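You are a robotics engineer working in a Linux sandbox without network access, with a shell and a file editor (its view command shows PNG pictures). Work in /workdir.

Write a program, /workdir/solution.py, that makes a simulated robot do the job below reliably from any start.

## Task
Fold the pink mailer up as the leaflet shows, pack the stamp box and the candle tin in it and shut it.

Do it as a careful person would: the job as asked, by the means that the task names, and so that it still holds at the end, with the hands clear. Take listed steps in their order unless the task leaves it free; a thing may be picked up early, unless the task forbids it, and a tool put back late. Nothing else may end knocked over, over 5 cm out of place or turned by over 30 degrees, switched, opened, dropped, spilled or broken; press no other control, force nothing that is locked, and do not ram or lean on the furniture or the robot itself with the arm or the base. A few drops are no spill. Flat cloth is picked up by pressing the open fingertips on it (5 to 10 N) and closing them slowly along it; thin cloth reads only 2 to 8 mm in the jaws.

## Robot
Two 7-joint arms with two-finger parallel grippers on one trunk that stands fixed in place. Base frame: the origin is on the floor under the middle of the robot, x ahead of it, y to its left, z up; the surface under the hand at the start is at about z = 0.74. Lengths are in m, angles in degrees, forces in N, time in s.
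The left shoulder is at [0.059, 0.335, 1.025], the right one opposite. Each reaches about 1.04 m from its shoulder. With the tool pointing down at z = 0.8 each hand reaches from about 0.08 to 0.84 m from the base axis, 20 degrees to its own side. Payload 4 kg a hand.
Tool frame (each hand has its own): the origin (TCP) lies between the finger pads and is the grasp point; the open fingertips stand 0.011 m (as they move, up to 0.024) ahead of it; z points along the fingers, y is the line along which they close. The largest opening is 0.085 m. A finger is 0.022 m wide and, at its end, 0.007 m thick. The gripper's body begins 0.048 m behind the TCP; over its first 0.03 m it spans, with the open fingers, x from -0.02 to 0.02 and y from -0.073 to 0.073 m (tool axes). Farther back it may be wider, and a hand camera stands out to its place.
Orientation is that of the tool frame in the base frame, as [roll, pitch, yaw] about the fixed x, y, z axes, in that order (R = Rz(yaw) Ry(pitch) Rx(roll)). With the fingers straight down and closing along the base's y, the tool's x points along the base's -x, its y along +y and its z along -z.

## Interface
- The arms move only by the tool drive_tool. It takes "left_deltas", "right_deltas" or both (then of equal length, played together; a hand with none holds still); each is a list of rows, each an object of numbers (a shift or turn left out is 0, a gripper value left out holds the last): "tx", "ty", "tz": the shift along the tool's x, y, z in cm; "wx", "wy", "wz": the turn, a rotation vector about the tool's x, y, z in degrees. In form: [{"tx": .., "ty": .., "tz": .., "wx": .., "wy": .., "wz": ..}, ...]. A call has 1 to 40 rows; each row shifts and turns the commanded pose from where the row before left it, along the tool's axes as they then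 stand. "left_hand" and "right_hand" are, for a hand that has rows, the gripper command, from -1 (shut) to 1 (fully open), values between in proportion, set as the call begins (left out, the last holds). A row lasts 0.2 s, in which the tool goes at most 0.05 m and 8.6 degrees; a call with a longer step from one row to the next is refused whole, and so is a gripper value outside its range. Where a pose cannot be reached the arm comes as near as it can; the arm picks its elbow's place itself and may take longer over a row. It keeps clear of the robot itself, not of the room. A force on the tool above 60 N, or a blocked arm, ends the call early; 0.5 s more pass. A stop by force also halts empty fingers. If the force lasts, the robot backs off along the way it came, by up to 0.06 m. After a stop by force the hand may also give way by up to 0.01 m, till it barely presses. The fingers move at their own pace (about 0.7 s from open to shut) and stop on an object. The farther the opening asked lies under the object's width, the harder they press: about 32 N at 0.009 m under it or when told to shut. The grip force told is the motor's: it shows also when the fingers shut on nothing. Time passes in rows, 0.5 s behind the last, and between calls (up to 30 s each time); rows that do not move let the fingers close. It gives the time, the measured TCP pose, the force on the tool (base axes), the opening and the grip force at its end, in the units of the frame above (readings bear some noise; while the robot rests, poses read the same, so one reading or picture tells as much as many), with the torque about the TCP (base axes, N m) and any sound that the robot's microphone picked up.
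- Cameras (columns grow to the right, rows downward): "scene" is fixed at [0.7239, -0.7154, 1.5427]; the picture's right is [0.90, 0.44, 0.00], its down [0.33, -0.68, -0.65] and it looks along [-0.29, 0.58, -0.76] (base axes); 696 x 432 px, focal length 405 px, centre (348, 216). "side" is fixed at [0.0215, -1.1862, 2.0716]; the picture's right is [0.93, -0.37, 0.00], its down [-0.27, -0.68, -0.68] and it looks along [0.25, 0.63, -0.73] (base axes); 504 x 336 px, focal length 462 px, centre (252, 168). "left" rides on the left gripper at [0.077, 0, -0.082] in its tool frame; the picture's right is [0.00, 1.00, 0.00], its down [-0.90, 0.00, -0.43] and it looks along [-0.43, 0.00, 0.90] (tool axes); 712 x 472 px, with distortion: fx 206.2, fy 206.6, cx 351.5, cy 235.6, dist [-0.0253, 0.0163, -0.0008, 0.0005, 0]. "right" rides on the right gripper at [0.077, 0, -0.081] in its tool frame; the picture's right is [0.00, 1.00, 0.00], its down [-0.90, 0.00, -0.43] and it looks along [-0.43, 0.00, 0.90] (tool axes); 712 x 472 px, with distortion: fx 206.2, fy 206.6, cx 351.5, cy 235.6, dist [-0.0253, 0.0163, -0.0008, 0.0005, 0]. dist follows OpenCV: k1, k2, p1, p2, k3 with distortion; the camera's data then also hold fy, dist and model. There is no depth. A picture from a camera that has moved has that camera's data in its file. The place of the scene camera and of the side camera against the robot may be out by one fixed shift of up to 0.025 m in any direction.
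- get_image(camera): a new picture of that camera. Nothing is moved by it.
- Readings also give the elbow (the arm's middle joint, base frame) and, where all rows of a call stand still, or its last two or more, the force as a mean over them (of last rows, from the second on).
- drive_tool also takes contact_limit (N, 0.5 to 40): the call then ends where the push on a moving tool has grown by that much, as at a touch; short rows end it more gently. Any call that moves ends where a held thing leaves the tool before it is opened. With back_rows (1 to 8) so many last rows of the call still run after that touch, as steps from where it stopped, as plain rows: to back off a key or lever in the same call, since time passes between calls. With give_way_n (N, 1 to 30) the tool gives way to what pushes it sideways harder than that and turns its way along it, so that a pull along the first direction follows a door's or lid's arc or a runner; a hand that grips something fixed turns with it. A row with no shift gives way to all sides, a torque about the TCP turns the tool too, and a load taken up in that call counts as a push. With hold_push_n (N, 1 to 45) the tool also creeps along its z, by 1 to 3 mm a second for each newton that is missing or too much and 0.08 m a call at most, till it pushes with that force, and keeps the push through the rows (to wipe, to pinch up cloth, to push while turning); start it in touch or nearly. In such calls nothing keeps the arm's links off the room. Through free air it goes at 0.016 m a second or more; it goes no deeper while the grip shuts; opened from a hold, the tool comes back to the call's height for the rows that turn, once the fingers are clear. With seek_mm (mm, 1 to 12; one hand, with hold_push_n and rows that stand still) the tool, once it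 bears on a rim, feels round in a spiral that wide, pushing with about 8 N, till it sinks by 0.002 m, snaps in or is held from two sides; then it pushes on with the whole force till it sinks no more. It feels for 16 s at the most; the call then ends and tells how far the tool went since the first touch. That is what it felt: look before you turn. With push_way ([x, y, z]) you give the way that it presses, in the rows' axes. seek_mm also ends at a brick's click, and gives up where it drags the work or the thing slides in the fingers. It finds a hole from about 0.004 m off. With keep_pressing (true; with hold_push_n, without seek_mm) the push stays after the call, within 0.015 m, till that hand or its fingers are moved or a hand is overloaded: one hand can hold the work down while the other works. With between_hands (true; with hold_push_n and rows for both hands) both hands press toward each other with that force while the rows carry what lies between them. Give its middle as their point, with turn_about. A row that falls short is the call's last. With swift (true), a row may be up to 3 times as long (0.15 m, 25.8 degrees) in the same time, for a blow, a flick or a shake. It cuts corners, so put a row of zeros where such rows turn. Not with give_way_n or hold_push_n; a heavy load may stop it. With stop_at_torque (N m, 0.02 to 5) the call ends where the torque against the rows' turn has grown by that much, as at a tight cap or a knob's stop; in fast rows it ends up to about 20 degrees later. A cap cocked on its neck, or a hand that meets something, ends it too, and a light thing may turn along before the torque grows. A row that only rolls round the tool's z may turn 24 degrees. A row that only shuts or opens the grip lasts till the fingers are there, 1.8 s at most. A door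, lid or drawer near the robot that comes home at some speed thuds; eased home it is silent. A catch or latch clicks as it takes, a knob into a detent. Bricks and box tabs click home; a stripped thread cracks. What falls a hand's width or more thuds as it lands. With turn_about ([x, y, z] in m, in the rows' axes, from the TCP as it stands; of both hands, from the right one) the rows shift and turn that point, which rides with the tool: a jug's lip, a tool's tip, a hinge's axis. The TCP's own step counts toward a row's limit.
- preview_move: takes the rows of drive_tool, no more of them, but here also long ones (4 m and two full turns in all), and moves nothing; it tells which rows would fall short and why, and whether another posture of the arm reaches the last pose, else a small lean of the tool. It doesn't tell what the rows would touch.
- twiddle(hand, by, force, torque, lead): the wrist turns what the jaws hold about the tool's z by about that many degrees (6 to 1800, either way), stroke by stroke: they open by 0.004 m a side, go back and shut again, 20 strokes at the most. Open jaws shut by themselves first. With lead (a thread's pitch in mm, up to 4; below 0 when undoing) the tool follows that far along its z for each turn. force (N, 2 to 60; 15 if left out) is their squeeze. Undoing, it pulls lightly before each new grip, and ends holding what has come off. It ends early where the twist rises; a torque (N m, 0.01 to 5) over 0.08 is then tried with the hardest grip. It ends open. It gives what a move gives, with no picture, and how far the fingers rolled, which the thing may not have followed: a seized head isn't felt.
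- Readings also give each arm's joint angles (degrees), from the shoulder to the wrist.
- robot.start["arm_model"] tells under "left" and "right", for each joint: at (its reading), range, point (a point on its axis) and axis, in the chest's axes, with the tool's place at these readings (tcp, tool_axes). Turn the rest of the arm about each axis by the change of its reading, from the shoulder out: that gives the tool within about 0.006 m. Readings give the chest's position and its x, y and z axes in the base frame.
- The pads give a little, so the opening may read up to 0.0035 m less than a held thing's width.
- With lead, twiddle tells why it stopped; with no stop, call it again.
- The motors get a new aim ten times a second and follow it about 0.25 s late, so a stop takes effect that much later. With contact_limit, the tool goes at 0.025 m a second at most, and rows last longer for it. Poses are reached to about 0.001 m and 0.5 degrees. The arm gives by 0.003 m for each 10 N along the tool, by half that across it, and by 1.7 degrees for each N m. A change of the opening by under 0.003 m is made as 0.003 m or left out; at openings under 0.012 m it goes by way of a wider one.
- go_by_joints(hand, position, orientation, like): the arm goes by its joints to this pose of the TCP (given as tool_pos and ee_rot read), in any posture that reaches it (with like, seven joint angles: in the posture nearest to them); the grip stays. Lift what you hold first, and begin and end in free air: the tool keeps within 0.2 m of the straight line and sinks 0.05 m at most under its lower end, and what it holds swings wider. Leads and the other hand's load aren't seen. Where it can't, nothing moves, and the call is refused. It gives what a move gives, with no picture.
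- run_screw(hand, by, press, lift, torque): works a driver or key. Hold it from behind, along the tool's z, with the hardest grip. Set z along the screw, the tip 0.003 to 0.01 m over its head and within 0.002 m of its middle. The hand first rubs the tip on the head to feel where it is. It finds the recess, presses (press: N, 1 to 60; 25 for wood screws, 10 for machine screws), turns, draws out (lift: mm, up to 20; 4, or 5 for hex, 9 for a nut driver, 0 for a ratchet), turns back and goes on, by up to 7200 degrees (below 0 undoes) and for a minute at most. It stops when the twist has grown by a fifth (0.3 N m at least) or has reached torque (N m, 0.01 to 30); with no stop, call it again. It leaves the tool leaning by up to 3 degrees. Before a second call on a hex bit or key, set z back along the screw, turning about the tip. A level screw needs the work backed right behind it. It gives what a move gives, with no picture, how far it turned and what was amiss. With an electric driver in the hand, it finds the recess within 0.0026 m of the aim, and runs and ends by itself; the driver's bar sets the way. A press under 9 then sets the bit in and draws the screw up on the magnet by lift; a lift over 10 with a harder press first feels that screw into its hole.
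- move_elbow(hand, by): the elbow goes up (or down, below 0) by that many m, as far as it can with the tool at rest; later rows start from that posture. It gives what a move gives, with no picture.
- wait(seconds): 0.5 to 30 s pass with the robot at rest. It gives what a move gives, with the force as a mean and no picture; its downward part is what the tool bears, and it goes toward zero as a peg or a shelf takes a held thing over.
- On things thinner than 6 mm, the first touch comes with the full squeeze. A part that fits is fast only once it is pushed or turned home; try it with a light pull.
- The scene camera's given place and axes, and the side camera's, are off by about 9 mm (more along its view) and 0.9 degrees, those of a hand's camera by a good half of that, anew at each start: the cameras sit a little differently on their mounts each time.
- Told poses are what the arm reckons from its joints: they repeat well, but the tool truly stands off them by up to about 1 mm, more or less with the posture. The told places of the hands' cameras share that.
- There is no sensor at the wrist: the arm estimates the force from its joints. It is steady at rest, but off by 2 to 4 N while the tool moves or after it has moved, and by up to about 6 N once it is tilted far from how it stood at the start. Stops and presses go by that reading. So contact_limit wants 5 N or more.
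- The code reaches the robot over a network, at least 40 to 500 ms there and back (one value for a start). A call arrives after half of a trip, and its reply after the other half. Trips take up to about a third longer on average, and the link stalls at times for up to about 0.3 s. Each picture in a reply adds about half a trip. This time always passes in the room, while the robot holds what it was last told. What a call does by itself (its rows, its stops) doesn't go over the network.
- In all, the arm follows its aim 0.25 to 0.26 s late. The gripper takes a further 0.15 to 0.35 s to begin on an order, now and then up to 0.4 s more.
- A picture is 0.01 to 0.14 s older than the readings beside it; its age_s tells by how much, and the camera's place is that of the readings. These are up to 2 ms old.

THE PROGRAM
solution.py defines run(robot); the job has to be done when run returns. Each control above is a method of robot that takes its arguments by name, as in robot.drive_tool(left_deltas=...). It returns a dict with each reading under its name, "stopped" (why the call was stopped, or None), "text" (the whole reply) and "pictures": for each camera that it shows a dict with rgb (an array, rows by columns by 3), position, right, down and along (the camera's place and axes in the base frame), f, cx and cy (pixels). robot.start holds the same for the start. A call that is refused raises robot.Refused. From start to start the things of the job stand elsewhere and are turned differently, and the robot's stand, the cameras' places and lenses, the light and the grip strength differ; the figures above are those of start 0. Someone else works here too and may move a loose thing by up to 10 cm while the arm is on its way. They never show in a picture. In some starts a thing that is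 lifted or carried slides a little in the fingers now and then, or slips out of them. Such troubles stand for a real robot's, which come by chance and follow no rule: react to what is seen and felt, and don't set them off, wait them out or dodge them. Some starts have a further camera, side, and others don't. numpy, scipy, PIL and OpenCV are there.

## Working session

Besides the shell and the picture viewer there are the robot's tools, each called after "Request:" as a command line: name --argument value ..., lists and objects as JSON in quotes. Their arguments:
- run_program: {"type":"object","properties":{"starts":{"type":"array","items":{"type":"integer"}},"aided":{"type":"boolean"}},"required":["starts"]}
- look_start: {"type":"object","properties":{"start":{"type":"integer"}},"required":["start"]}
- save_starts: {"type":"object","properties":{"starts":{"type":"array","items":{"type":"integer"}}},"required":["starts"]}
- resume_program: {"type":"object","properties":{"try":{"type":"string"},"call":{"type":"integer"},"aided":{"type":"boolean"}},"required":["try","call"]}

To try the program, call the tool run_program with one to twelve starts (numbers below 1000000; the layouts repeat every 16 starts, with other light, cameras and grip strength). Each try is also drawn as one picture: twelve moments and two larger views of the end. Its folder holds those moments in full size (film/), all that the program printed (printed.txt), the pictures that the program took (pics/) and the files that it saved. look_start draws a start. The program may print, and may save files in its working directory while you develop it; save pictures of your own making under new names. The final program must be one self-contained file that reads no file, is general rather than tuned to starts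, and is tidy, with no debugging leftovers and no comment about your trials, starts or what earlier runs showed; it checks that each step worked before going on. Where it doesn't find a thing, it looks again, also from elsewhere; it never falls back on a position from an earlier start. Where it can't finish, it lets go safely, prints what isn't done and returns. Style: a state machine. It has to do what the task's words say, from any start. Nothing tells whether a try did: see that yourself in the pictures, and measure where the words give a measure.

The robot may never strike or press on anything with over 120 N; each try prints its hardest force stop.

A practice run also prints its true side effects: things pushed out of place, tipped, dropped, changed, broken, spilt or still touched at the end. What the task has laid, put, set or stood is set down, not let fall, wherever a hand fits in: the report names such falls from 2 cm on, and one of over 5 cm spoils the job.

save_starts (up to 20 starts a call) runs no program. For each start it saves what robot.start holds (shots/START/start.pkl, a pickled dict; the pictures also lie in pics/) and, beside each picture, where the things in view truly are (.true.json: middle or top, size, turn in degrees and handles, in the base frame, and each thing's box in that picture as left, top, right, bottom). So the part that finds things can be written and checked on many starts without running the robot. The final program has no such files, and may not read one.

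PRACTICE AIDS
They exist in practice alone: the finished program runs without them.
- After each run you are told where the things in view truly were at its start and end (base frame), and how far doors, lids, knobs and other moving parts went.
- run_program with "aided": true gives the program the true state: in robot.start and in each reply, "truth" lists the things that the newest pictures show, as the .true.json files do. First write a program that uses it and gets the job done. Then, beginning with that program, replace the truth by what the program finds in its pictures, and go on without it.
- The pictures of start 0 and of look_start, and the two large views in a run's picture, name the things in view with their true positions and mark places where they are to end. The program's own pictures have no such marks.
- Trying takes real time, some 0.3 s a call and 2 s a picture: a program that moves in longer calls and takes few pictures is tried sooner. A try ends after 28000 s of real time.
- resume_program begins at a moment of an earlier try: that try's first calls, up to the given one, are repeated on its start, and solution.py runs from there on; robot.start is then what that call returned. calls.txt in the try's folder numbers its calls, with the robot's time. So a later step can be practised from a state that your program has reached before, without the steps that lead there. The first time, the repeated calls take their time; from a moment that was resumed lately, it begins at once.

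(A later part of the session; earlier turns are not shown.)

Request:
run_program --starts '[200,201,202,203,204,205,206,207,208,209]'

```text
start 200: the program ran to its end; ended at 1431 s after 716 calls; force stops 0; side effects: none; picture: runs/046_start200/film.png
truly, at the start (base frame, m): pink mailer middle [0.417, -0.086, 0.741], turned -106.0 degrees; stamp box middle [0.545, -0.42, 0.751], turned -84.0 degrees; pink mailer inside top [0.421, -0.087, 0.743], turned -106.0 degrees; candle tin middle [0.482, 0.219, 0.753], turned 98.0 degrees; pink mailer right lid wing middle [0.545, -0.233, 0.741], turned to 0.0 degrees (shut 90.0, open 0.0); pink mailer right back ear middle [0.464, -0.217, 0.741], turned to 0.0 degrees (shut 90.0, open 0.0); pink mailer right inner wall middle [0.363, -0.272, 0.741], turned to -0.0 degrees (shut 90.0, open 0.0); pink mailer right wall top middle [0.372, -0.24, 0.741], turned to -0.0 degrees (shut 90.0, open 0.0); pink mailer right outer wall middle [0.382, -0.206, 0.741], turned to -0.0 degrees (shut 90.0, open 0.0); pink mailer left wall top middle [0.462, 0.067, 0.741], turned to -0.0 degrees (shut 90.0, open 0.0); pink mailer left inner wall middle [0.472, 0.1, 0.741], turned to -0.0 degrees (shut 90.0, open 0.0); pink mailer left outer wall middle [0.453, 0.034, 0.741], turned to -0.0 degrees (shut 90.0, open 0.0); pink mailer left front ear middle [0.371, 0.045, 0.741], turned to -0.0 degrees (shut 90.0, open 0.0); pink mailer left back ear middle [0.527, -0.001, 0.741], turned to 0.0 degrees (shut 90.0, open 0.0); pink mailer lid middle [0.575, -0.133, 0.741], turned to -0.0 degrees (shut 90.0, open 0.0); pink mailer tuck flap middle [0.65, -0.154, 0.741], turned to -0.0 degrees (shut 90.0, open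 0.0)
truly, at the end (base frame, m): pink mailer middle [0.484, -0.005, 0.741], turned -89.0 degrees; stamp box middle [0.49, -0.054, 0.754], turned 0.0 degrees; pink mailer inside top [0.488, -0.005, 0.743], turned -89.0 degrees; candle tin middle [0.492, 0.014, 0.756], turned 99.0 degrees; pink mailer left wall top middle [0.483, 0.086, 0.804], turned to 93.4 degrees (shut 90.0, open 0.0); pink mailer right wall top middle [0.486, -0.095, 0.804], turned to 93.3 degrees (shut 90.0, open 0.0); pink mailer left lid wing middle [0.484, 0.076, 0.78], turned to 92.9 degrees (shut 90.0, open 0.0); pink mailer right lid wing middle [0.487, -0.086, 0.78], turned to 91.4 degrees (shut 90.0, open 0.0); pink mailer left outer wall middle [0.483, 0.089, 0.773], turned to 89.6 degrees (shut 90.0, open 0.0); pink mailer left front ear middle [0.454, 0.085, 0.772], turned to 89.5 degrees (shut 90.0, open 0.0); pink mailer right outer wall middle [0.486, -0.098, 0.773], turned to 89.6 degrees (shut 90.0, open 0.0); pink mailer right front ear middle [0.456, -0.095, 0.772], turned to 89.4 degrees (shut 90.0, open 0.0); pink mailer left inner wall middle [0.483, 0.082, 0.773], turned to 85.9 degrees (shut 90.0, open 0.0); pink mailer right inner wall middle [0.486, -0.091, 0.773], turned to 86.0 degrees (shut 90.0, open 0.0); pink mailer left back ear middle [0.511, 0.086, 0.771], turned to 89.5 degrees (shut 90.0, open 0.0); pink mailer right back ear middle [0.514, -0.094, 0.771], turned to 89.5 degrees (shut 90.0, open 0.0)
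truly, parts that move: pink mailer right lid wing turns from 90 (shut) to 0 (open) degrees: 0 at the start, -3.6 to 154 on the way, 91.4 at the end; pink mailer right back ear turns from 90 (shut) to 0 (open) degrees: 0 at the start, -27.8 to 156.5 on the way, 89.5 at the end; pink mailer right inner wall turns from 90 (shut) to 0 (open) degrees: -0 at the start, -0.1 to 140.4 on the way, 86 at the end; pink mailer right wall top turns from 90 (shut) to 0 (open) degrees: -0 at the start, -3.4 to 94.9 on the way, 93.3 at the end; pink mailer right outer wall turns from 90 (shut) to 0 (open) degrees: -0 at the start, -0 to 90.5 on the way, 89.6 at the end; pink mailer left wall top turns from 90 (shut) to 0 (open) degrees: -0 at the start, -3.7 to 94.9 on the way, 93.4 at the end; pink mailer left inner wall turns from 90 (shut) to 0 (open) degrees: -0 at the start, -0.1 to 136.8 on the way, 85.9 at the end; pink mailer left outer wall turns from 90 (shut) to 0 (open) degrees: -0 at the start, -2.6 to 90.5 on the way, 89.6 at the end
The mailer is folded, packed and shut.

start 201: the program ran to its end; ended at 1540 s after 728 calls; force stops 0; side effects: none; picture: runs/046_start201/film.png
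truly, at the start (base frame, m): pink mailer middle [0.457, 0.104, 0.741], turned -150.0 degrees; stamp box middle [0.561, -0.268, 0.751], turned -122.0 degrees; pink mailer inside top [0.459, 0.101, 0.743], turned -150.0 degrees; candle tin middle [0.486, 0.485, 0.753], turned -22.0 degrees; pink mailer tuck flap middle [0.58, -0.104, 0.741], turned to -0.0 degrees (shut 90.0, open 0.0); pink mailer right lid wing middle [0.45, -0.09, 0.741], turned to 0.0 degrees (shut 90.0, open 0.0); pink mailer lid middle [0.54, -0.037, 0.741], turned to -0.0 degrees (shut 90.0, open 0.0); pink mailer left front ear middle [0.513, 0.232, 0.741], turned to -0.0 degrees (shut 90.0, open 0.0); pink mailer front wall middle [0.415, 0.176, 0.741], turned to 0.0 degrees (shut 90.0, open 0.0); pink mailer right back ear middle [0.401, -0.023, 0.741], turned to 0.0 degrees (shut 90.0, open 0.0); pink mailer back wall middle [0.499, 0.033, 0.741], turned to -0.0 degrees (shut 90.0, open 0.0); pink mailer left lid wing middle [0.631, 0.016, 0.741], turned to 0.0 degrees (shut 90.0, open 0.0); pink mailer left outer wall middle [0.565, 0.168, 0.741], turned to -0.0 degrees (shut 90.0, open 0.0); pink mailer left wall top middle [0.595, 0.185, 0.741], turned to -0.0 degrees (shut 90.0, open 0.0); pink mailer left inner wall middle [0.624, 0.203, 0.741], turned to -0.0 degrees (shut 90.0, open 0.0); pink mailer left back ear middle [0.595, 0.091, 0.741], turned to 0.0 degrees (shut 90.0, open 0.0)
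truly, at the end (base frame, m): pink mailer middle [0.482, -0.005, 0.741], turned -90.0 degrees; stamp box middle [0.488, -0.054, 0.754], turned -1.0 degrees; pink mailer inside top [0.486, -0.005, 0.743], turned -90.0 degrees; candle tin middle [0.489, 0.015, 0.756], turned -20.0 degrees; pink mailer right lid wing middle [0.484, -0.087, 0.829], turned to 92.1 degrees (shut 90.0, open 0.0); pink mailer left lid wing middle [0.483, 0.076, 0.829], turned to 92.0 degrees (shut 90.0, open 0.0); pink mailer right wall top middle [0.482, -0.096, 0.804], turned to 93.4 degrees (shut 90.0, open 0.0); pink mailer left wall top middle [0.481, 0.085, 0.804], turned to 92.9 degrees (shut 90.0, open 0.0); pink mailer tuck flap middle [0.443, -0.006, 0.876], turned to 63.5 degrees (shut 90.0, open 0.0); pink mailer right outer wall middle [0.482, -0.099, 0.773], turned to 89.6 degrees (shut 90.0, open 0.0); pink mailer left outer wall middle [0.481, 0.088, 0.773], turned to 89.6 degrees (shut 90.0, open 0.0); pink mailer right front ear middle [0.453, -0.096, 0.772], turned to 89.4 degrees (shut 90.0, open 0.0); pink mailer left front ear middle [0.452, 0.084, 0.772], turned to 89.4 degrees (shut 90.0, open 0.0); pink mailer lid middle [0.501, -0.005, 0.844], turned to 37.6 degrees (shut 90.0, open 0.0); pink mailer right inner wall middle [0.482, -0.092, 0.773], turned to 85.9 degrees (shut 90.0, open 0.0); pink mailer left inner wall middle [0.482, 0.081, 0.774], turned to 86.4 degrees (shut 90.0, open 0.0)
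truly, parts that move: pink mailer tuck flap turns from 90 (shut) to 0 (open) degrees: -0 at the start, -48.8 to 119.5 on the way, 63.5 at the end; pink mailer right lid wing turns from 90 (shut) to 0 (open) degrees: 0 at the start, -3.5 to 155.2 on the way, 92.1 at the end; pink mailer lid turns from 90 (shut) to 0 (open) degrees: -0 at the start, -0.9 to 65.4 on the way, 37.6 at the end; pink mailer left front ear turns from 90 (shut) to 0 (open) degrees: -0 at the start, -28.1 to 157.2 on the way, 89.4 at the end; pink mailer front wall turns from 90 (shut) to 0 (open) degrees: 0 at the start, 0 to 148.7 on the way, 89.4 at the end; pink mailer right back ear turns from 90 (shut) to 0 (open) degrees: 0 at the start, -27.9 to 154.1 on the way, 89.5 at the end; pink mailer back wall turns from 90 (shut) to 0 (open) degrees: -0 at the start, -0 to 148.3 on the way, 91 at the end; pink mailer left lid wing turns from 90 (shut) to 0 (open) degrees: 0 at the start, 0 to 154.8 on the way, 92 at the end
Setback while trying to shut the lid: drive_tool was refused: row 1 steps farther than a row can; nothing moved.
The mailer is folded, packed and shut.

start 202: the program ran to its end; ended at 1590 s after 720 calls; force stops 0; side effects: none; picture: runs/046_start202/film.png
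truly, at the start (base frame, m): pink mailer middle [0.397, 0.057, 0.741], turned -50.0 degrees; stamp box middle [0.273, -0.226, 0.751], turned -96.0 degrees; pink mailer inside top [0.4, 0.06, 0.743], turned -50.0 degrees; candle tin middle [0.365, 0.283, 0.753], turned 39.0 degrees; pink mailer left lid wing middle [0.456, 0.243, 0.741], turned to 0.0 degrees (shut 90.0, open 0.0); pink mailer left back ear middle [0.387, 0.196, 0.741], turned to 0.0 degrees (shut 90.0, open 0.0); pink mailer lid middle [0.523, 0.163, 0.741], turned to -0.0 degrees (shut 90.0, open 0.0); pink mailer tuck flap middle [0.583, 0.212, 0.741], turned to -0.0 degrees (shut 90.0, open 0.0); pink mailer back wall middle [0.46, 0.111, 0.741], turned to -0.0 degrees (shut 90.0, open 0.0); pink mailer right inner wall middle [0.521, -0.092, 0.741], turned to -0.0 degrees (shut 90.0, open 0.0); pink mailer right wall top middle [0.499, -0.066, 0.741], turned to -0.0 degrees (shut 90.0, open 0.0); pink mailer left outer wall middle [0.317, 0.153, 0.741], turned to -0.0 degrees (shut 90.0, open 0.0); pink mailer left wall top middle [0.294, 0.18, 0.741], turned to -0.0 degrees (shut 90.0, open 0.0); pink mailer right front ear middle [0.406, -0.081, 0.741], turned to -0.0 degrees (shut 90.0, open 0.0); pink mailer left inner wall middle [0.272, 0.206, 0.741], turned to -0.0 degrees (shut 90.0, open 0.0); pink mailer right outer wall middle [0.477, -0.039, 0.741], turned to -0.0 degrees (shut 90.0, open 0.0)
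truly, at the end (base frame, m): pink mailer middle [0.477, -0.008, 0.741], turned -92.0 degrees; stamp box middle [0.481, -0.058, 0.754], turned -3.0 degrees; pink mailer inside top [0.481, -0.008, 0.743], turned -92.0 degrees; candle tin middle [0.484, 0.01, 0.756], turned 39.0 degrees; pink mailer left wall top middle [0.48, 0.082, 0.804], turned to 91.4 degrees (shut 90.0, open 0.0); pink mailer right wall top middle [0.474, -0.098, 0.805], turned to 89.9 degrees (shut 90.0, open 0.0); pink mailer left lid wing middle [0.481, 0.073, 0.779], turned to 91.4 degrees (shut 90.0, open 0.0); pink mailer left outer wall middle [0.48, 0.085, 0.773], turned to 89.6 degrees (shut 90.0, open 0.0); pink mailer right lid wing middle [0.476, -0.089, 0.779], turned to 93.9 degrees (shut 90.0, open 0.0); pink mailer left front ear middle [0.451, 0.083, 0.772], turned to 89.4 degrees (shut 90.0, open 0.0); pink mailer right outer wall middle [0.474, -0.102, 0.773], turned to 89.6 degrees (shut 90.0, open 0.0); pink mailer right front ear middle [0.445, -0.097, 0.772], turned to 89.5 degrees (shut 90.0, open 0.0); pink mailer left inner wall middle [0.48, 0.078, 0.774], turned to 87.9 degrees (shut 90.0, open 0.0); pink mailer right inner wall middle [0.475, -0.095, 0.774], turned to 89.4 degrees (shut 90.0, open 0.0); pink mailer left back ear middle [0.508, 0.081, 0.771], turned to 89.5 degrees (shut 90.0, open 0.0); pink mailer right back ear middle [0.503, -0.099, 0.771], turned to 89.5 degrees (shut 90.0, open 0.0)
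truly, parts that move: pink mailer left lid wing turns from 90 (shut) to 0 (open) degrees: 0 at the start, 0 to 157.6 on the way, 91.4 at the end; pink mailer left back ear turns from 90 (shut) to 0 (open) degrees: 0 at the start, -34.3 to 154.7 on the way, 89.5 at the end; pink mailer lid turns from 90 (shut) to 0 (open) degrees: -0 at the start, -0.2 to 91.4 on the way, 91.4 at the end; pink mailer tuck flap turns from 90 (shut) to 0 (open) degrees: -0 at the start, -48.6 to 111.9 on the way, 88.1 at the end; pink mailer back wall turns from 90 (shut) to 0 (open) degrees: -0 at the start, -0 to 149.9 on the way, 91.1 at the end; pink mailer right inner wall turns from 90 (shut) to 0 (open) degrees: -0 at the start, -0.1 to 139.5 on the way, 89.4 at the end; pink mailer right wall top turns from 90 (shut) to 0 (open) degrees: -0 at the start, -3.5 to 93.9 on the way, 89.9 at the end; pink mailer left outer wall turns from 90 (shut) to 0 (open) degrees: -0 at the start, -2.8 to 90.5 on the way, 89.6 at the end
The mailer is folded, packed and shut.

start 203: the program ran to its end; ended at 1431 s after 732 calls; force stops 0; side effects: none; picture: runs/046_start203/film.png
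truly, at the start (base frame, m): pink mailer middle [0.501, -0.019, 0.741], turned -167.0 degrees; stamp box middle [0.452, -0.334, 0.751], turned 78.0 degrees; pink mailer inside top [0.502, -0.023, 0.743], turned -167.0 degrees; candle tin middle [0.436, 0.338, 0.753], turned -166.0 degrees; pink mailer tuck flap middle [0.556, -0.255, 0.741], turned to -0.0 degrees (shut 90.0, open 0.0); pink mailer left front ear middle [0.592, 0.086, 0.741], turned to -0.0 degrees (shut 90.0, open 0.0); pink mailer front wall middle [0.482, 0.062, 0.741], turned to 0.0 degrees (shut 90.0, open 0.0); pink mailer lid middle [0.538, -0.179, 0.741], turned to -0.0 degrees (shut 90.0, open 0.0); pink mailer right lid wing middle [0.436, -0.203, 0.741], turned to 0.0 degrees (shut 90.0, open 0.0); pink mailer left lid wing middle [0.64, -0.155, 0.741], turned to 0.0 degrees (shut 90.0, open 0.0); pink mailer left outer wall middle [0.622, 0.009, 0.741], turned to -0.0 degrees (shut 90.0, open 0.0); pink mailer back wall middle [0.52, -0.1, 0.741], turned to -0.0 degrees (shut 90.0, open 0.0); pink mailer right front ear middle [0.373, 0.035, 0.741], turned to -0.0 degrees (shut 90.0, open 0.0); pink mailer left wall top middle [0.656, 0.017, 0.741], turned to -0.0 degrees (shut 90.0, open 0.0); pink mailer left inner wall middle [0.689, 0.025, 0.741], turned to -0.0 degrees (shut 90.0, open 0.0); pink mailer right back ear middle [0.41, -0.124, 0.741], turned to 0.0 degrees (shut 90.0, open 0.0)
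truly, at the end (base frame, m): pink mailer middle [0.482, -0.009, 0.741], turned -90.0 degrees; stamp box middle [0.487, -0.06, 0.754], turned 180.0 degrees; pink mailer inside top [0.486, -0.009, 0.743], turned -90.0 degrees; candle tin middle [0.49, 0.008, 0.756], turned -165.0 degrees; pink mailer left wall top middle [0.482, 0.081, 0.804], turned to 91.4 degrees (shut 90.0, open 0.0); pink mailer right wall top middle [0.482, -0.099, 0.804], turned to 90.6 degrees (shut 90.0, open 0.0); pink mailer left lid wing middle [0.483, 0.072, 0.779], turned to 93.3 degrees (shut 90.0, open 0.0); pink mailer right lid wing middle [0.483, -0.09, 0.779], turned to 92.0 degrees (shut 90.0, open 0.0); pink mailer left outer wall middle [0.482, 0.085, 0.773], turned to 89.6 degrees (shut 90.0, open 0.0); pink mailer right outer wall middle [0.482, -0.102, 0.773], turned to 89.6 degrees (shut 90.0, open 0.0); pink mailer left front ear middle [0.452, 0.081, 0.772], turned to 89.4 degrees (shut 90.0, open 0.0); pink mailer right front ear middle [0.453, -0.099, 0.772], turned to 89.4 degrees (shut 90.0, open 0.0); pink mailer left inner wall middle [0.482, 0.077, 0.774], turned to 88.0 degrees (shut 90.0, open 0.0); pink mailer right inner wall middle [0.482, -0.095, 0.774], turned to 88.7 degrees (shut 90.0, open 0.0); pink mailer left back ear middle [0.51, 0.081, 0.771], turned to 89.5 degrees (shut 90.0, open 0.0); pink mailer right back ear middle [0.51, -0.099, 0.771], turned to 89.5 degrees (shut 90.0, open 0.0)
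truly, parts that move: pink mailer tuck flap turns from 90 (shut) to 0 (open) degrees: -0 at the start, -48.8 to 112.2 on the way, 88.1 at the end; pink mailer left front ear turns from 90 (shut) to 0 (open) degrees: -0 at the start, -33.6 to 157.7 on the way, 89.4 at the end; pink mailer front wall turns from 90 (shut) to 0 (open) degrees: 0 at the start, 0 to 150 on the way, 89.3 at the end; pink mailer lid turns from 90 (shut) to 0 (open) degrees: -0 at the start, -1.3 to 91.4 on the way, 91.4 at the end; pink mailer right lid wing turns from 90 (shut) to 0 (open) degrees: 0 at the start, -3.9 to 154.8 on the way, 92 at the end; pink mailer left lid wing turns from 90 (shut) to 0 (open) degrees: 0 at the start, 0 to 157.2 on the way, 93.3 at the end; pink mailer left outer wall turns from 90 (shut) to 0 (open) degrees: -0 at the start, -1.9 to 90.5 on the way, 89.6 at the end; pink mailer back wall turns from 90 (shut) to 0 (open) degrees: -0 at the start, -0 to 149 on the way, 91.1 at the end
The mailer is folded, packed and shut.

start 204: the program ran to its end; ended at 1487 s after 733 calls; force stops 0; side effects: none; picture: runs/046_start204/film.png
truly, at the start (base frame, m): pink mailer middle [0.508, 0.009, 0.741], turned -149.0 degrees; stamp box middle [0.37, -0.367, 0.751], turned -92.0 degrees; pink mailer inside top [0.51, 0.005, 0.743], turned -149.0 degrees; candle tin middle [0.454, 0.3, 0.753], turned -69.0 degrees; pink mailer left front ear middle [0.563, 0.137, 0.741], turned to -0.0 degrees (shut 90.0, open 0.0); pink mailer front wall middle [0.466, 0.08, 0.741], turned to 0.0 degrees (shut 90.0, open 0.0); pink mailer left outer wall middle [0.615, 0.073, 0.741], turned to -0.0 degrees (shut 90.0, open 0.0); pink mailer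 left wall top middle [0.645, 0.091, 0.741], turned to -0.0 degrees (shut 90.0, open 0.0); pink mailer left inner wall middle [0.674, 0.109, 0.741], turned to -0.0 degrees (shut 90.0, open 0.0); pink mailer right lid wing middle [0.503, -0.186, 0.741], turned to 0.0 degrees (shut 90.0, open 0.0); pink mailer right front ear middle [0.37, 0.021, 0.741], turned to -0.0 degrees (shut 90.0, open 0.0); pink mailer right back ear middle [0.454, -0.119, 0.741], turned to 0.0 degrees (shut 90.0, open 0.0); pink mailer tuck flap middle [0.633, -0.199, 0.741], turned to -0.0 degrees (shut 90.0, open 0.0); pink mailer lid middle [0.593, -0.132, 0.741], turned to -0.0 degrees (shut 90.0, open 0.0); pink mailer left back ear middle [0.647, -0.003, 0.741], turned to 0.0 degrees (shut 90.0, open 0.0); pink mailer back wall middle [0.551, -0.062, 0.741], turned to -0.0 degrees (shut 90.0, open 0.0)
truly, at the end (base frame, m): pink mailer middle [0.486, -0.004, 0.741], turned -90.0 degrees; stamp box middle [0.492, -0.052, 0.754], turned -1.0 degrees; pink mailer inside top [0.49, -0.004, 0.743], turned -90.0 degrees; pink mailer left wall top middle [0.486, 0.086, 0.804], turned to 91.3 degrees (shut 90.0, open 0.0); pink mailer right wall top middle [0.486, -0.094, 0.805], turned to 90.3 degrees (shut 90.0, open 0.0); pink mailer left lid wing middle [0.488, 0.077, 0.779], turned to 92.1 degrees (shut 90.0, open 0.0); pink mailer right lid wing middle [0.488, -0.085, 0.779], turned to 92.8 degrees (shut 90.0, open 0.0); pink mailer left outer wall middle [0.486, 0.09, 0.773], turned to 89.6 degrees (shut 90.0, open 0.0); pink mailer left front ear middle [0.457, 0.086, 0.772], turned to 89.4 degrees (shut 90.0, open 0.0); pink mailer right outer wall middle [0.486, -0.097, 0.773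], turned to 89.6 degrees (shut 90.0, open 0.0); pink mailer right front ear middle [0.457, -0.094, 0.772], turned to 89.5 degrees (shut 90.0, open 0.0); pink mailer left inner wall middle [0.486, 0.083, 0.774], turned to 88.1 degrees (shut 90.0, open 0.0); pink mailer right inner wall middle [0.486, -0.09, 0.774], turned to 89.0 degrees (shut 90.0, open 0.0); pink mailer left back ear middle [0.515, 0.086, 0.771], turned to 89.5 degrees (shut 90.0, open 0.0); pink mailer right back ear middle [0.515, -0.094, 0.771], turned to 89.5 degrees (shut 90.0, open 0.0); pink mailer lid middle [0.487, -0.004, 0.802], turned to 91.3 degrees (shut 90.0, open 0.0)
truly, parts that move: pink mailer left front ear turns from 90 (shut) to 0 (open) degrees: -0 at the start, -33 to 157 on the way, 89.4 at the end; pink mailer front wall turns from 90 (shut) to 0 (open) degrees: 0 at the start, 0 to 149.9 on the way, 89.3 at the end; pink mailer left outer wall turns from 90 (shut) to 0 (open) degrees: -0 at the start, -1.8 to 90.5 on the way, 89.6 at the end; pink mailer left wall top turns from 90 (shut) to 0 (open) degrees: -0 at the start, -3.4 to 94 on the way, 91.3 at the end; pink mailer left inner wall turns from 90 (shut) to 0 (open) degrees: -0 at the start, -0.1 to 140.1 on the way, 88.1 at the end; pink mailer right lid wing turns from 90 (shut) to 0 (open) degrees: 0 at the start, -2.2 to 156.1 on the way, 92.8 at the end; pink mailer right front ear turns from 90 (shut) to 0 (open) degrees: -0 at the start, -33 to 156.7 on the way, 89.5 at the end; pink mailer right back ear turns from 90 (shut) to 0 (open) degrees: 0 at the start, -29.5 to 155.6 on the way, 89.5 at the end
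The mailer is folded, packed and shut.

start 205: the program ran to its end; ended at 1464 s after 738 calls; force stops 0; side effects: none; picture: runs/046_start205/film.png
truly, at the start (base frame, m): pink mailer middle [0.468, -0.052, 0.741], turned -43.0 degrees; stamp box middle [0.495, -0.313, 0.751], turned -150.0 degrees; pink mailer inside top [0.471, -0.049, 0.743], turned -43.0 degrees; candle tin middle [0.462, 0.191, 0.753], turned 72.0 degrees; pink mailer right front ear middle [0.495, -0.188, 0.741], turned to -0.0 degrees (shut 90.0, open 0.0); pink mailer left back ear middle [0.441, 0.084, 0.741], turned to 0.0 degrees (shut 90.0, open 0.0); pink mailer right wall top middle [0.585, -0.161, 0.741], turned to -0.0 degrees (shut 90.0, open 0.0); pink mailer left lid wing middle [0.502, 0.14, 0.741], turned to 0.0 degrees (shut 90.0, open 0.0); pink mailer right outer wall middle [0.56, -0.137, 0.741], turned to -0.0 degrees (shut 90.0, open 0.0); pink mailer right inner wall middle [0.61, -0.184, 0.741], turned to -0.0 degrees (shut 90.0, open 0.0); pink mailer front wall middle [0.412, -0.113, 0.741], turned to 0.0 degrees (shut 90.0, open 0.0); pink mailer left outer wall middle [0.376, 0.033, 0.741], turned to -0.0 degrees (shut 90.0, open 0.0); pink mailer left wall top middle [0.351, 0.056, 0.741], turned to -0.0 degrees (shut 90.0, open 0.0); pink mailer back wall middle [0.525, 0.009, 0.741], turned to -0.0 degrees (shut 90.0, open 0.0); pink mailer left inner wall middle [0.326, 0.079, 0.741], turned to -0.0 degrees (shut 90.0, open 0.0); pink mailer lid middle [0.58, 0.069, 0.741], turned to -0.0 degrees (shut 90.0, open 0.0)
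truly, at the end (base frame, m): pink mailer middle [0.482, -0.006, 0.741], turned -89.0 degrees; stamp box middle [0.486, -0.054, 0.754], turned 0.0 degrees; pink mailer inside top [0.486, -0.006, 0.743], turned -89.0 degrees; candle tin middle [0.488, 0.014, 0.756], turned 73.0 degrees; pink mailer left wall top middle [0.481, 0.084, 0.804], turned to 92.7 degrees (shut 90.0, open 0.0); pink mailer right wall top middle [0.483, -0.096, 0.804], turned to 92.3 degrees (shut 90.0, open 0.0); pink mailer left lid wing middle [0.481, 0.075, 0.781], turned to 92.6 degrees (shut 90.0, open 0.0); pink mailer right lid wing middle [0.483, -0.087, 0.781], turned to 92.4 degrees (shut 90.0, open 0.0); pink mailer left outer wall middle [0.481, 0.087, 0.773], turned to 89.6 degrees (shut 90.0, open 0.0); pink mailer left front ear middle [0.452, 0.084, 0.772], turned to 89.4 degrees (shut 90.0, open 0.0); pink mailer right outer wall middle [0.483, -0.1, 0.773], turned to 89.6 degrees (shut 90.0, open 0.0); pink mailer right front ear middle [0.454, -0.097, 0.772], turned to 89.5 degrees (shut 90.0, open 0.0); pink mailer left inner wall middle [0.481, 0.08, 0.774], turned to 86.7 degrees (shut 90.0, open 0.0); pink mailer right inner wall middle [0.483, -0.092, 0.774], turned to 87.0 degrees (shut 90.0, open 0.0); pink mailer left back ear middle [0.509, 0.084, 0.771], turned to 89.5 degrees (shut 90.0, open 0.0); pink mailer right back ear middle [0.511, -0.096, 0.771], turned to 89.5 degrees (shut 90.0, open 0.0)
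truly, parts that move: pink mailer right front ear turns from 90 (shut) to 0 (open) degrees: -0 at the start, -27.7 to 155.1 on the way, 89.5 at the end; pink mailer left back ear turns from 90 (shut) to 0 (open) degrees: 0 at the start, -27.9 to 152.8 on the way, 89.5 at the end; pink mailer right wall top turns from 90 (shut) to 0 (open) degrees: -0 at the start, -3.4 to 94.3 on the way, 92.3 at the end; pink mailer left lid wing turns from 90 (shut) to 0 (open) degrees: 0 at the start, 0 to 155.9 on the way, 92.6 at the end; pink mailer right outer wall turns from 90 (shut) to 0 (open) degrees: -0 at the start, -0 to 90.5 on the way, 89.6 at the end; pink mailer right inner wall turns from 90 (shut) to 0 (open) degrees: -0 at the start, -0.1 to 138.5 on the way, 87 at the end; pink mailer front wall turns from 90 (shut) to 0 (open) degrees: 0 at the start, 0 to 148.1 on the way, 89.2 at the end; pink mailer left outer wall turns from 90 (shut) to 0 (open) degrees: -0 at the start, -1.2 to 90.5 on the way, 89.6 at the end
The mailer is folded, packed and shut.

start 206: the program ran to its end; ended at 1537 s after 717 calls; force stops 0; side effects: none; picture: runs/046_start206/film.png
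truly, at the start (base frame, m): pink mailer middle [0.47, -0.011, 0.741], turned 0.0 degrees; stamp box middle [0.434, -0.289, 0.751], turned 23.0 degrees; pink mailer inside top [0.47, -0.007, 0.743], turned 0.0 degrees; candle tin middle [0.383, 0.423, 0.753], turned -175.0 degrees; pink mailer lid middle [0.471, 0.153, 0.741], turned to -0.0 degrees (shut 90.0, open 0.0); pink mailer tuck flap middle [0.472, 0.231, 0.741], turned to -0.0 degrees (shut 90.0, open 0.0); pink mailer right lid wing middle [0.576, 0.152, 0.741], turned to 0.0 degrees (shut 90.0, open 0.0); pink mailer back wall middle [0.471, 0.072, 0.741], turned to -0.0 degrees (shut 90.0, open 0.0); pink mailer right back ear middle [0.583, 0.069, 0.741], turned to 0.0 degrees (shut 90.0, open 0.0); pink mailer left lid wing middle [0.366, 0.154, 0.741], turned to 0.0 degrees (shut 90.0, open 0.0); pink mailer front wall middle [0.47, -0.094, 0.741], turned to 0.0 degrees (shut 90.0, open 0.0); pink mailer left back ear middle [0.358, 0.071, 0.741], turned to 0.0 degrees (shut 90.0, open 0.0); pink mailer left front ear middle [0.357, -0.092, 0.741], turned to -0.0 degrees (shut 90.0, open 0.0); pink mailer right outer wall middle [0.595, -0.012, 0.741], turned to -0.0 degrees (shut 90.0, open 0.0); pink mailer right front ear middle [0.582, -0.094, 0.741], turned to -0.0 degrees (shut 90.0, open 0.0); pink mailer left outer wall middle [0.345, -0.011, 0.741], turned to -0.0 degrees (shut 90.0, open 0.0)
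truly, at the end (base frame, m): pink mailer middle [0.482, -0.007, 0.741], turned -91.0 degrees; stamp box middle [0.486, -0.055, 0.754], turned -1.0 degrees; pink mailer inside top [0.486, -0.007, 0.743], turned -91.0 degrees; pink mailer left wall top middle [0.484, 0.084, 0.804], turned to 93.4 degrees (shut 90.0, open 0.0); pink mailer right wall top middle [0.48, -0.097, 0.804], turned to 93.4 degrees (shut 90.0, open 0.0); pink mailer left lid wing middle [0.485, 0.074, 0.78], turned to 92.1 degrees (shut 90.0, open 0.0); pink mailer left outer wall middle [0.484, 0.087, 0.773], turned to 89.6 degrees (shut 90.0, open 0.0); pink mailer left front ear middle [0.455, 0.084, 0.772], turned to 89.4 degrees (shut 90.0, open 0.0); pink mailer right lid wing middle [0.482, -0.088, 0.78], turned to 92.6 degrees (shut 90.0, open 0.0); pink mailer right outer wall middle [0.48, -0.1, 0.773], turned to 89.6 degrees (shut 90.0, open 0.0); pink mailer right front ear middle [0.451, -0.096, 0.772], turned to 89.5 degrees (shut 90.0, open 0.0); pink mailer left inner wall middle [0.484, 0.08, 0.773], turned to 85.9 degrees (shut 90.0, open 0.0); pink mailer right inner wall middle [0.481, -0.093, 0.773], turned to 86.0 degrees (shut 90.0, open 0.0); pink mailer left back ear middle [0.512, 0.083, 0.771], turned to 89.5 degrees (shut 90.0, open 0.0); pink mailer right back ear middle [0.509, -0.097, 0.771], turned to 89.5 degrees (shut 90.0, open 0.0); pink mailer lid middle [0.483, -0.007, 0.803], turned to 90.8 degrees (shut 90.0, open 0.0)
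truly, parts that move: pink mailer lid turns from 90 (shut) to 0 (open) degrees: -0 at the start, -1.1 to 90.8 on the way, 90.8 at the end; pink mailer tuck flap turns from 90 (shut) to 0 (open) degrees: -0 at the start, -49.1 to 112.9 on the way, 88.8 at the end; pink mailer right lid wing turns from 90 (shut) to 0 (open) degrees: 0 at the start, -3.2 to 155.6 on the way, 92.6 at the end; pink mailer back wall turns from 90 (shut) to 0 (open) degrees: -0 at the start, -0 to 149.3 on the way, 91.1 at the end; pink mailer right back ear turns from 90 (shut) to 0 (open) degrees: 0 at the start, -31.7 to 156.7 on the way, 89.5 at the end; pink mailer left lid wing turns from 90 (shut) to 0 (open) degrees: 0 at the start, 0 to 154.4 on the way, 92.1 at the end; pink mailer front wall turns from 90 (shut) to 0 (open) degrees: 0 at the start, 0 to 150.5 on the way, 89.3 at the end; pink mailer left back ear turns from 90 (shut) to 0 (open) degrees: 0 at the start, -31.7 to 156.7 on the way, 89.5 at the end
The mailer is folded, packed and shut.

start 207: the program ran to its end; ended at 1555 s after 729 calls; force stops 0; side effects: none; picture: runs/046_start207/film.png
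truly, at the start (base frame, m): pink mailer middle [0.576, -0.045, 0.741], turned 25.0 degrees; stamp box middle [0.468, -0.396, 0.751], turned -66.0 degrees; pink mailer inside top [0.575, -0.041, 0.743], turned 25.0 degrees; candle tin middle [0.496, 0.385, 0.753], turned -145.0 degrees; pink mailer left front ear middle [0.509, -0.166, 0.741], turned to -0.0 degrees (shut 90.0, open 0.0); pink mailer left wall top middle [0.431, -0.112, 0.741], turned to -0.0 degrees (shut 90.0, open 0.0); pink mailer left inner wall middle [0.401, -0.127, 0.741], turned to -0.0 degrees (shut 90.0, open 0.0); pink mailer left outer wall middle [0.463, -0.098, 0.741], turned to -0.0 degrees (shut 90.0, open 0.0); pink mailer front wall middle [0.611, -0.12, 0.741], turned to 0.0 degrees (shut 90.0, open 0.0); pink mailer tuck flap middle [0.475, 0.175, 0.741], turned to -0.0 degrees (shut 90.0, open 0.0); pink mailer lid middle [0.507, 0.104, 0.741], turned to -0.0 degrees (shut 90.0, open 0.0); pink mailer left lid wing middle [0.412, 0.06, 0.741], turned to 0.0 degrees (shut 90.0, open 0.0); pink mailer left back ear middle [0.44, -0.018, 0.741], turned to 0.0 degrees (shut 90.0, open 0.0); pink mailer back wall middle [0.542, 0.03, 0.741], turned to -0.0 degrees (shut 90.0, open 0.0); pink mailer right lid wing middle [0.603, 0.148, 0.741], turned to 0.0 degrees (shut 90.0, open 0.0); pink mailer right front ear middle [0.713, -0.072, 0.741], turned to -0.0 degrees (shut 90.0, open 0.0)
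truly, at the end (base frame, m): pink mailer middle [0.482, -0.006, 0.741], turned -90.0 degrees; stamp box middle [0.488, -0.057, 0.754], turned 0.0 degrees; pink mailer inside top [0.486, -0.006, 0.743], turned -90.0 degrees; candle tin middle [0.488, 0.011, 0.756], turned -144.0 degrees; pink mailer left wall top middle [0.482, 0.084, 0.804], turned to 91.3 degrees (shut 90.0, open 0.0); pink mailer right wall top middle [0.483, -0.097, 0.805], turned to 90.4 degrees (shut 90.0, open 0.0); pink mailer left lid wing middle [0.484, 0.074, 0.779], turned to 93.8 degrees (shut 90.0, open 0.0); pink mailer right lid wing middle [0.484, -0.088, 0.779], turned to 91.8 degrees (shut 90.0, open 0.0); pink mailer left outer wall middle [0.482, 0.087, 0.773], turned to 89.6 degrees (shut 90.0, open 0.0); pink mailer right outer wall middle [0.483, -0.1, 0.773], turned to 89.6 degrees (shut 90.0, open 0.0); pink mailer left front ear middle [0.453, 0.084, 0.772], turned to 89.4 degrees (shut 90.0, open 0.0); pink mailer right front ear middle [0.454, -0.097, 0.772], turned to 89.5 degrees (shut 90.0, open 0.0); pink mailer left inner wall middle [0.482, 0.08, 0.774], turned to 88.0 degrees (shut 90.0, open 0.0); pink mailer right inner wall middle [0.483, -0.093, 0.774], turned to 88.9 degrees (shut 90.0, open 0.0); pink mailer left back ear middle [0.51, 0.084, 0.771], turned to 89.5 degrees (shut 90.0, open 0.0); pink mailer right back ear middle [0.511, -0.096, 0.771], turned to 89.5 degrees (shut 90.0, open 0.0)
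truly, parts that move: pink mailer left front ear turns from 90 (shut) to 0 (open) degrees: -0 at the start, -31.7 to 156.9 on the way, 89.4 at the end; pink mailer left wall top turns from 90 (shut) to 0 (open) degrees: -0 at the start, -3.4 to 94.4 on the way, 91.3 at the end; pink mailer left inner wall turns from 90 (shut) to 0 (open) degrees: -0 at the start, -0.1 to 140.5 on the way, 88 at the end; pink mailer left outer wall turns from 90 (shut) to 0 (open) degrees: -0 at the start, -1.7 to 90.5 on the way, 89.6 at the end; pink mailer front wall turns from 90 (shut) to 0 (open) degrees: 0 at the start, 0 to 149.6 on the way, 89.3 at the end; pink mailer tuck flap turns from 90 (shut) to 0 (open) degrees: -0 at the start, -48.9 to 112.4 on the way, 88.1 at the end; pink mailer lid turns from 90 (shut) to 0 (open) degrees: -0 at the start, -0.4 to 91.4 on the way, 91.4 at the end; pink mailer left lid wing turns from 90 (shut) to 0 (open) degrees: 0 at the start, 0 to 157.5 on the way, 93.8 at the end
The mailer is folded, packed and shut.

start 208: the program ran to its end; ended at 1497 s after 724 calls; force stops 0; side effects: none; picture: runs/046_start208/film.png
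truly, at the start (base frame, m): pink mailer middle [0.541, -0.041, 0.741], turned -126.0 degrees; stamp box middle [0.538, -0.492, 0.751], turned 23.0 degrees; pink mailer inside top [0.544, -0.044, 0.743], turned -126.0 degrees; candle tin middle [0.422, 0.251, 0.753], turned 154.0 degrees; pink mailer right lid wing middle [0.611, -0.223, 0.741], turned to 0.0 degrees (shut 90.0, open 0.0); pink mailer right back ear middle [0.54, -0.18, 0.741], turned to 0.0 degrees (shut 90.0, open 0.0); pink mailer right inner wall middle [0.426, -0.198, 0.741], turned to -0.0 degrees (shut 90.0, open 0.0); pink mailer right wall top middle [0.446, -0.17, 0.741], turned to -0.0 degrees (shut 90.0, open 0.0); pink mailer right outer wall middle [0.467, -0.142, 0.741], turned to -0.0 degrees (shut 90.0, open 0.0); pink mailer left front ear middle [0.541, 0.098, 0.741], turned to -0.0 degrees (shut 90.0, open 0.0); pink mailer front wall middle [0.474, 0.007, 0.741], turned to 0.0 degrees (shut 90.0, open 0.0); pink mailer lid middle [0.673, -0.138, 0.741], turned to -0.0 degrees (shut 90.0, open 0.0); pink mailer back wall middle [0.608, -0.09, 0.741], turned to -0.0 degrees (shut 90.0, open 0.0); pink mailer tuck flap middle [0.736, -0.184, 0.741], turned to -0.0 degrees (shut 90.0, open 0.0); pink mailer left outer wall middle [0.614, 0.06, 0.741], turned to -0.0 degrees (shut 90.0, open 0.0); pink mailer left wall top middle [0.635, 0.088, 0.741], turned to -0.0 degrees (shut 90.0, open 0.0)
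truly, at the end (base frame, m): pink mailer middle [0.491, -0.01, 0.741], turned -90.0 degrees; stamp box middle [0.499, -0.059, 0.754], turned 2.0 degrees; pink mailer inside top [0.495, -0.01, 0.743], turned -90.0 degrees; candle tin middle [0.497, 0.009, 0.756], turned 155.0 degrees; pink mailer right wall top middle [0.491, -0.1, 0.805], turned to 90.0 degrees (shut 90.0, open 0.0); pink mailer left wall top middle [0.492, 0.081, 0.804], turned to 93.4 degrees (shut 90.0, open 0.0); pink mailer right lid wing middle [0.492, -0.091, 0.779], turned to 91.6 degrees (shut 90.0, open 0.0); pink mailer right outer wall middle [0.491, -0.103, 0.773], turned to 89.6 degrees (shut 90.0, open 0.0); pink mailer left lid wing middle [0.493, 0.072, 0.779], turned to 92.4 degrees (shut 90.0, open 0.0); pink mailer left outer wall middle [0.492, 0.084, 0.773], turned to 89.6 degrees (shut 90.0, open 0.0); pink mailer left front ear middle [0.463, 0.081, 0.772], turned to 89.5 degrees (shut 90.0, open 0.0); pink mailer left inner wall middle [0.492, 0.077, 0.773], turned to 86.0 degrees (shut 90.0, open 0.0); pink mailer left back ear middle [0.52, 0.08, 0.771], turned to 89.5 degrees (shut 90.0, open 0.0); pink mailer lid middle [0.492, -0.01, 0.802], turned to 91.5 degrees (shut 90.0, open 0.0); pink mailer front wall middle [0.439, -0.009, 0.773], turned to 89.3 degrees (shut 90.0, open 0.0); pink mailer tuck flap middle [0.442, -0.009, 0.772], turned to 88.1 degrees (shut 90.0, open 0.0)
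truly, parts that move: pink mailer right lid wing turns from 90 (shut) to 0 (open) degrees: 0 at the start, -2.6 to 154.3 on the way, 91.6 at the end; pink mailer right back ear turns from 90 (shut) to 0 (open) degrees: 0 at the start, -35.1 to 154.3 on the way, 89.5 at the end; pink mailer right inner wall turns from 90 (shut) to 0 (open) degrees: -0 at the start, -0.1 to 139.9 on the way, 89.4 at the end; pink mailer right wall top turns from 90 (shut) to 0 (open) degrees: -0 at the start, -3.4 to 94 on the way, 90 at the end; pink mailer right outer wall turns from 90 (shut) to 0 (open) degrees: -0 at the start, -0 to 90.5 on the way, 89.6 at the end; pink mailer left front ear turns from 90 (shut) to 0 (open) degrees: -0 at the start, -36.5 to 158.8 on the way, 89.5 at the end; pink mailer front wall turns from 90 (shut) to 0 (open) degrees: 0 at the start, 0 to 150.7 on the way, 89.3 at the end; pink mailer lid turns from 90 (shut) to 0 (open) degrees: -0 at the start, -0.5 to 91.5 on the way, 91.5 at the end
The mailer is folded, packed and shut.

start 209: the program ran to its end; ended at 1617 s after 737 calls; force stops 0; side effects: none; picture: runs/046_start209/film.png
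truly, at the start (base frame, m): pink mailer middle [0.435, -0.005, 0.741], turned -168.0 degrees; stamp box middle [0.44, -0.518, 0.751], turned 160.0 degrees; pink mailer inside top [0.436, -0.009, 0.743], turned -168.0 degrees; candle tin middle [0.352, 0.172, 0.753], turned -23.0 degrees; pink mailer left front ear middle [0.528, 0.098, 0.741], turned to -0.0 degrees (shut 90.0, open 0.0); pink mailer tuck flap middle [0.485, -0.242, 0.741], turned to -0.0 degrees (shut 90.0, open 0.0); pink mailer front wall middle [0.418, 0.076, 0.741], turned to 0.0 degrees (shut 90.0, open 0.0); pink mailer left outer wall middle [0.557, 0.021, 0.741], turned to -0.0 degrees (shut 90.0, open 0.0); pink mailer left wall top middle [0.591, 0.028, 0.741], turned to -0.0 degrees (shut 90.0, open 0.0); pink mailer left inner wall middle [0.624, 0.035, 0.741], turned to -0.0 degrees (shut 90.0, open 0.0); pink mailer lid middle [0.469, -0.166, 0.741], turned to -0.0 degrees (shut 90.0, open 0.0); pink mailer right lid wing middle [0.366, -0.188, 0.741], turned to 0.0 degrees (shut 90.0, open 0.0); pink mailer left lid wing middle [0.572, -0.144, 0.741], turned to 0.0 degrees (shut 90.0, open 0.0); pink mailer left back ear middle [0.562, -0.062, 0.741], turned to 0.0 degrees (shut 90.0, open 0.0); pink mailer back wall middle [0.452, -0.086, 0.741], turned to -0.0 degrees (shut 90.0, open 0.0); pink mailer right front ear middle [0.308, 0.051, 0.741], turned to -0.0 degrees (shut 90.0, open 0.0)
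truly, at the end (base frame, m): pink mailer middle [0.483, -0.005, 0.741], turned -90.0 degrees; stamp box middle [0.491, -0.053, 0.754], turned -179.0 degrees; pink mailer inside top [0.487, -0.005, 0.743], turned -90.0 degrees; candle tin middle [0.487, 0.014, 0.756], turned -22.0 degrees; pink mailer left wall top middle [0.483, 0.085, 0.804], turned to 91.8 degrees (shut 90.0, open 0.0); pink mailer right wall top middle [0.483, -0.095, 0.804], turned to 91.2 degrees (shut 90.0, open 0.0); pink mailer left lid wing middle [0.485, 0.076, 0.779], turned to 93.5 degrees (shut 90.0, open 0.0); pink mailer right lid wing middle [0.485, -0.086, 0.779], turned to 92.1 degrees (shut 90.0, open 0.0); pink mailer left outer wall middle [0.483, 0.089, 0.773], turned to 89.6 degrees (shut 90.0, open 0.0); pink mailer left front ear middle [0.454, 0.085, 0.772], turned to 89.4 degrees (shut 90.0, open 0.0); pink mailer right outer wall middle [0.483, -0.098, 0.773], turned to 89.6 degrees (shut 90.0, open 0.0); pink mailer right front ear middle [0.454, -0.095, 0.772], turned to 89.4 degrees (shut 90.0, open 0.0); pink mailer left inner wall middle [0.483, 0.081, 0.774], turned to 87.5 degrees (shut 90.0, open 0.0); pink mailer right inner wall middle [0.483, -0.091, 0.774], turned to 88.2 degrees (shut 90.0, open 0.0); pink mailer left back ear middle [0.512, 0.085, 0.771], turned to 89.5 degrees (shut 90.0, open 0.0); pink mailer right back ear middle [0.512, -0.095, 0.771], turned to 89.5 degrees (shut 90.0, open 0.0)
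truly, parts that move: pink mailer left front ear turns from 90 (shut) to 0 (open) degrees: -0 at the start, -33.3 to 157 on the way, 89.4 at the end; pink mailer tuck flap turns from 90 (shut) to 0 (open) degrees: -0 at the start, -49.5 to 111 on the way, 88.1 at the end; pink mailer front wall turns from 90 (shut) to 0 (open) degrees: 0 at the start, 0 to 149.9 on the way, 89.3 at the end; pink mailer left outer wall turns from 90 (shut) to 0 (open) degrees: -0 at the start, -1.5 to 90.5 on the way, 89.6 at the end; pink mailer left wall top turns from 90 (shut) to 0 (open) degrees: -0 at the start, -3.3 to 94.1 on the way, 91.8 at the end; pink mailer left inner wall turns from 90 (shut) to 0 (open) degrees: -0 at the start, -0.1 to 139.6 on the way, 87.5 at the end; pink mailer lid turns from 90 (shut) to 0 (open) degrees: -0 at the start, -0.2 to 91.5 on the way, 91.5 at the end; pink mailer right lid wing turns from 90 (shut) to 0 (open) degrees: 0 at the start, -1.5 to 154.9 on the way, 92.1 at the end
The mailer is folded, packed and shut.
```

```bash
cd /workdir; cp solution.py /tmp/solution_046.py; cp -r src /tmp/src_046; ls runs/046_start201 runs/046_start201/film; ls runs/046_start201/pics | tail -12; tail -32 runs/046_start201/calls.txt | cut -c1-260
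```

```text
runs/046_start201:
calls.txt
film
film.png
pics
printed.txt
solution.py

runs/046_start201/film:
00_0s.png
01_52s.png
02_98s.png
03_182s.png
04_250s.png
05_359s.png
06_493s.png
07_690s.png
08_917s.png
09_1129s.png
10_1320s.png
11_1540s.png
743_left.json
743_left.png
752_right.json
752_right.png
754_left.json
754_left.png
765_left.json
765_left.png
781_right.json
781_right.png
786_left.json
786_left.png
696 1468.2 s get_image
697 1469.3 s drive_tool
698 1470.7 s drive_tool
699 1483.9 s go_by_joints
700 1485.8 s drive_tool
701 1488.1 s drive_tool
702 1489.0 s drive_tool
703 1491.7 s drive_tool
704 1493.4 s drive_tool
705 1494.9 s drive_tool
706 1495.8 s drive_tool
707 1496.0 s get_image
708 1497.1 s drive_tool
709 1498.4 s drive_tool
710 1512.0 s go_by_joints
711 1514.7 s drive_tool
712 1519.5 s drive_tool
713 1521.3 s drive_tool
714 1523.0 s drive_tool
715 1524.5 s drive_tool
716 1526.0 s drive_tool
717 1527.5 s drive_tool
718 1528.6 s drive_tool
719 1530.2 s drive_tool
720 1531.2 s go_by_joints
721 1532.6 s drive_tool
722 1532.8 s get_image
723 1533.8 s drive_tool
724 1535.7 s drive_tool
725 1537.5 s go_by_joints
726 1539.3 s drive_tool
727 1539.5 s get_image
```

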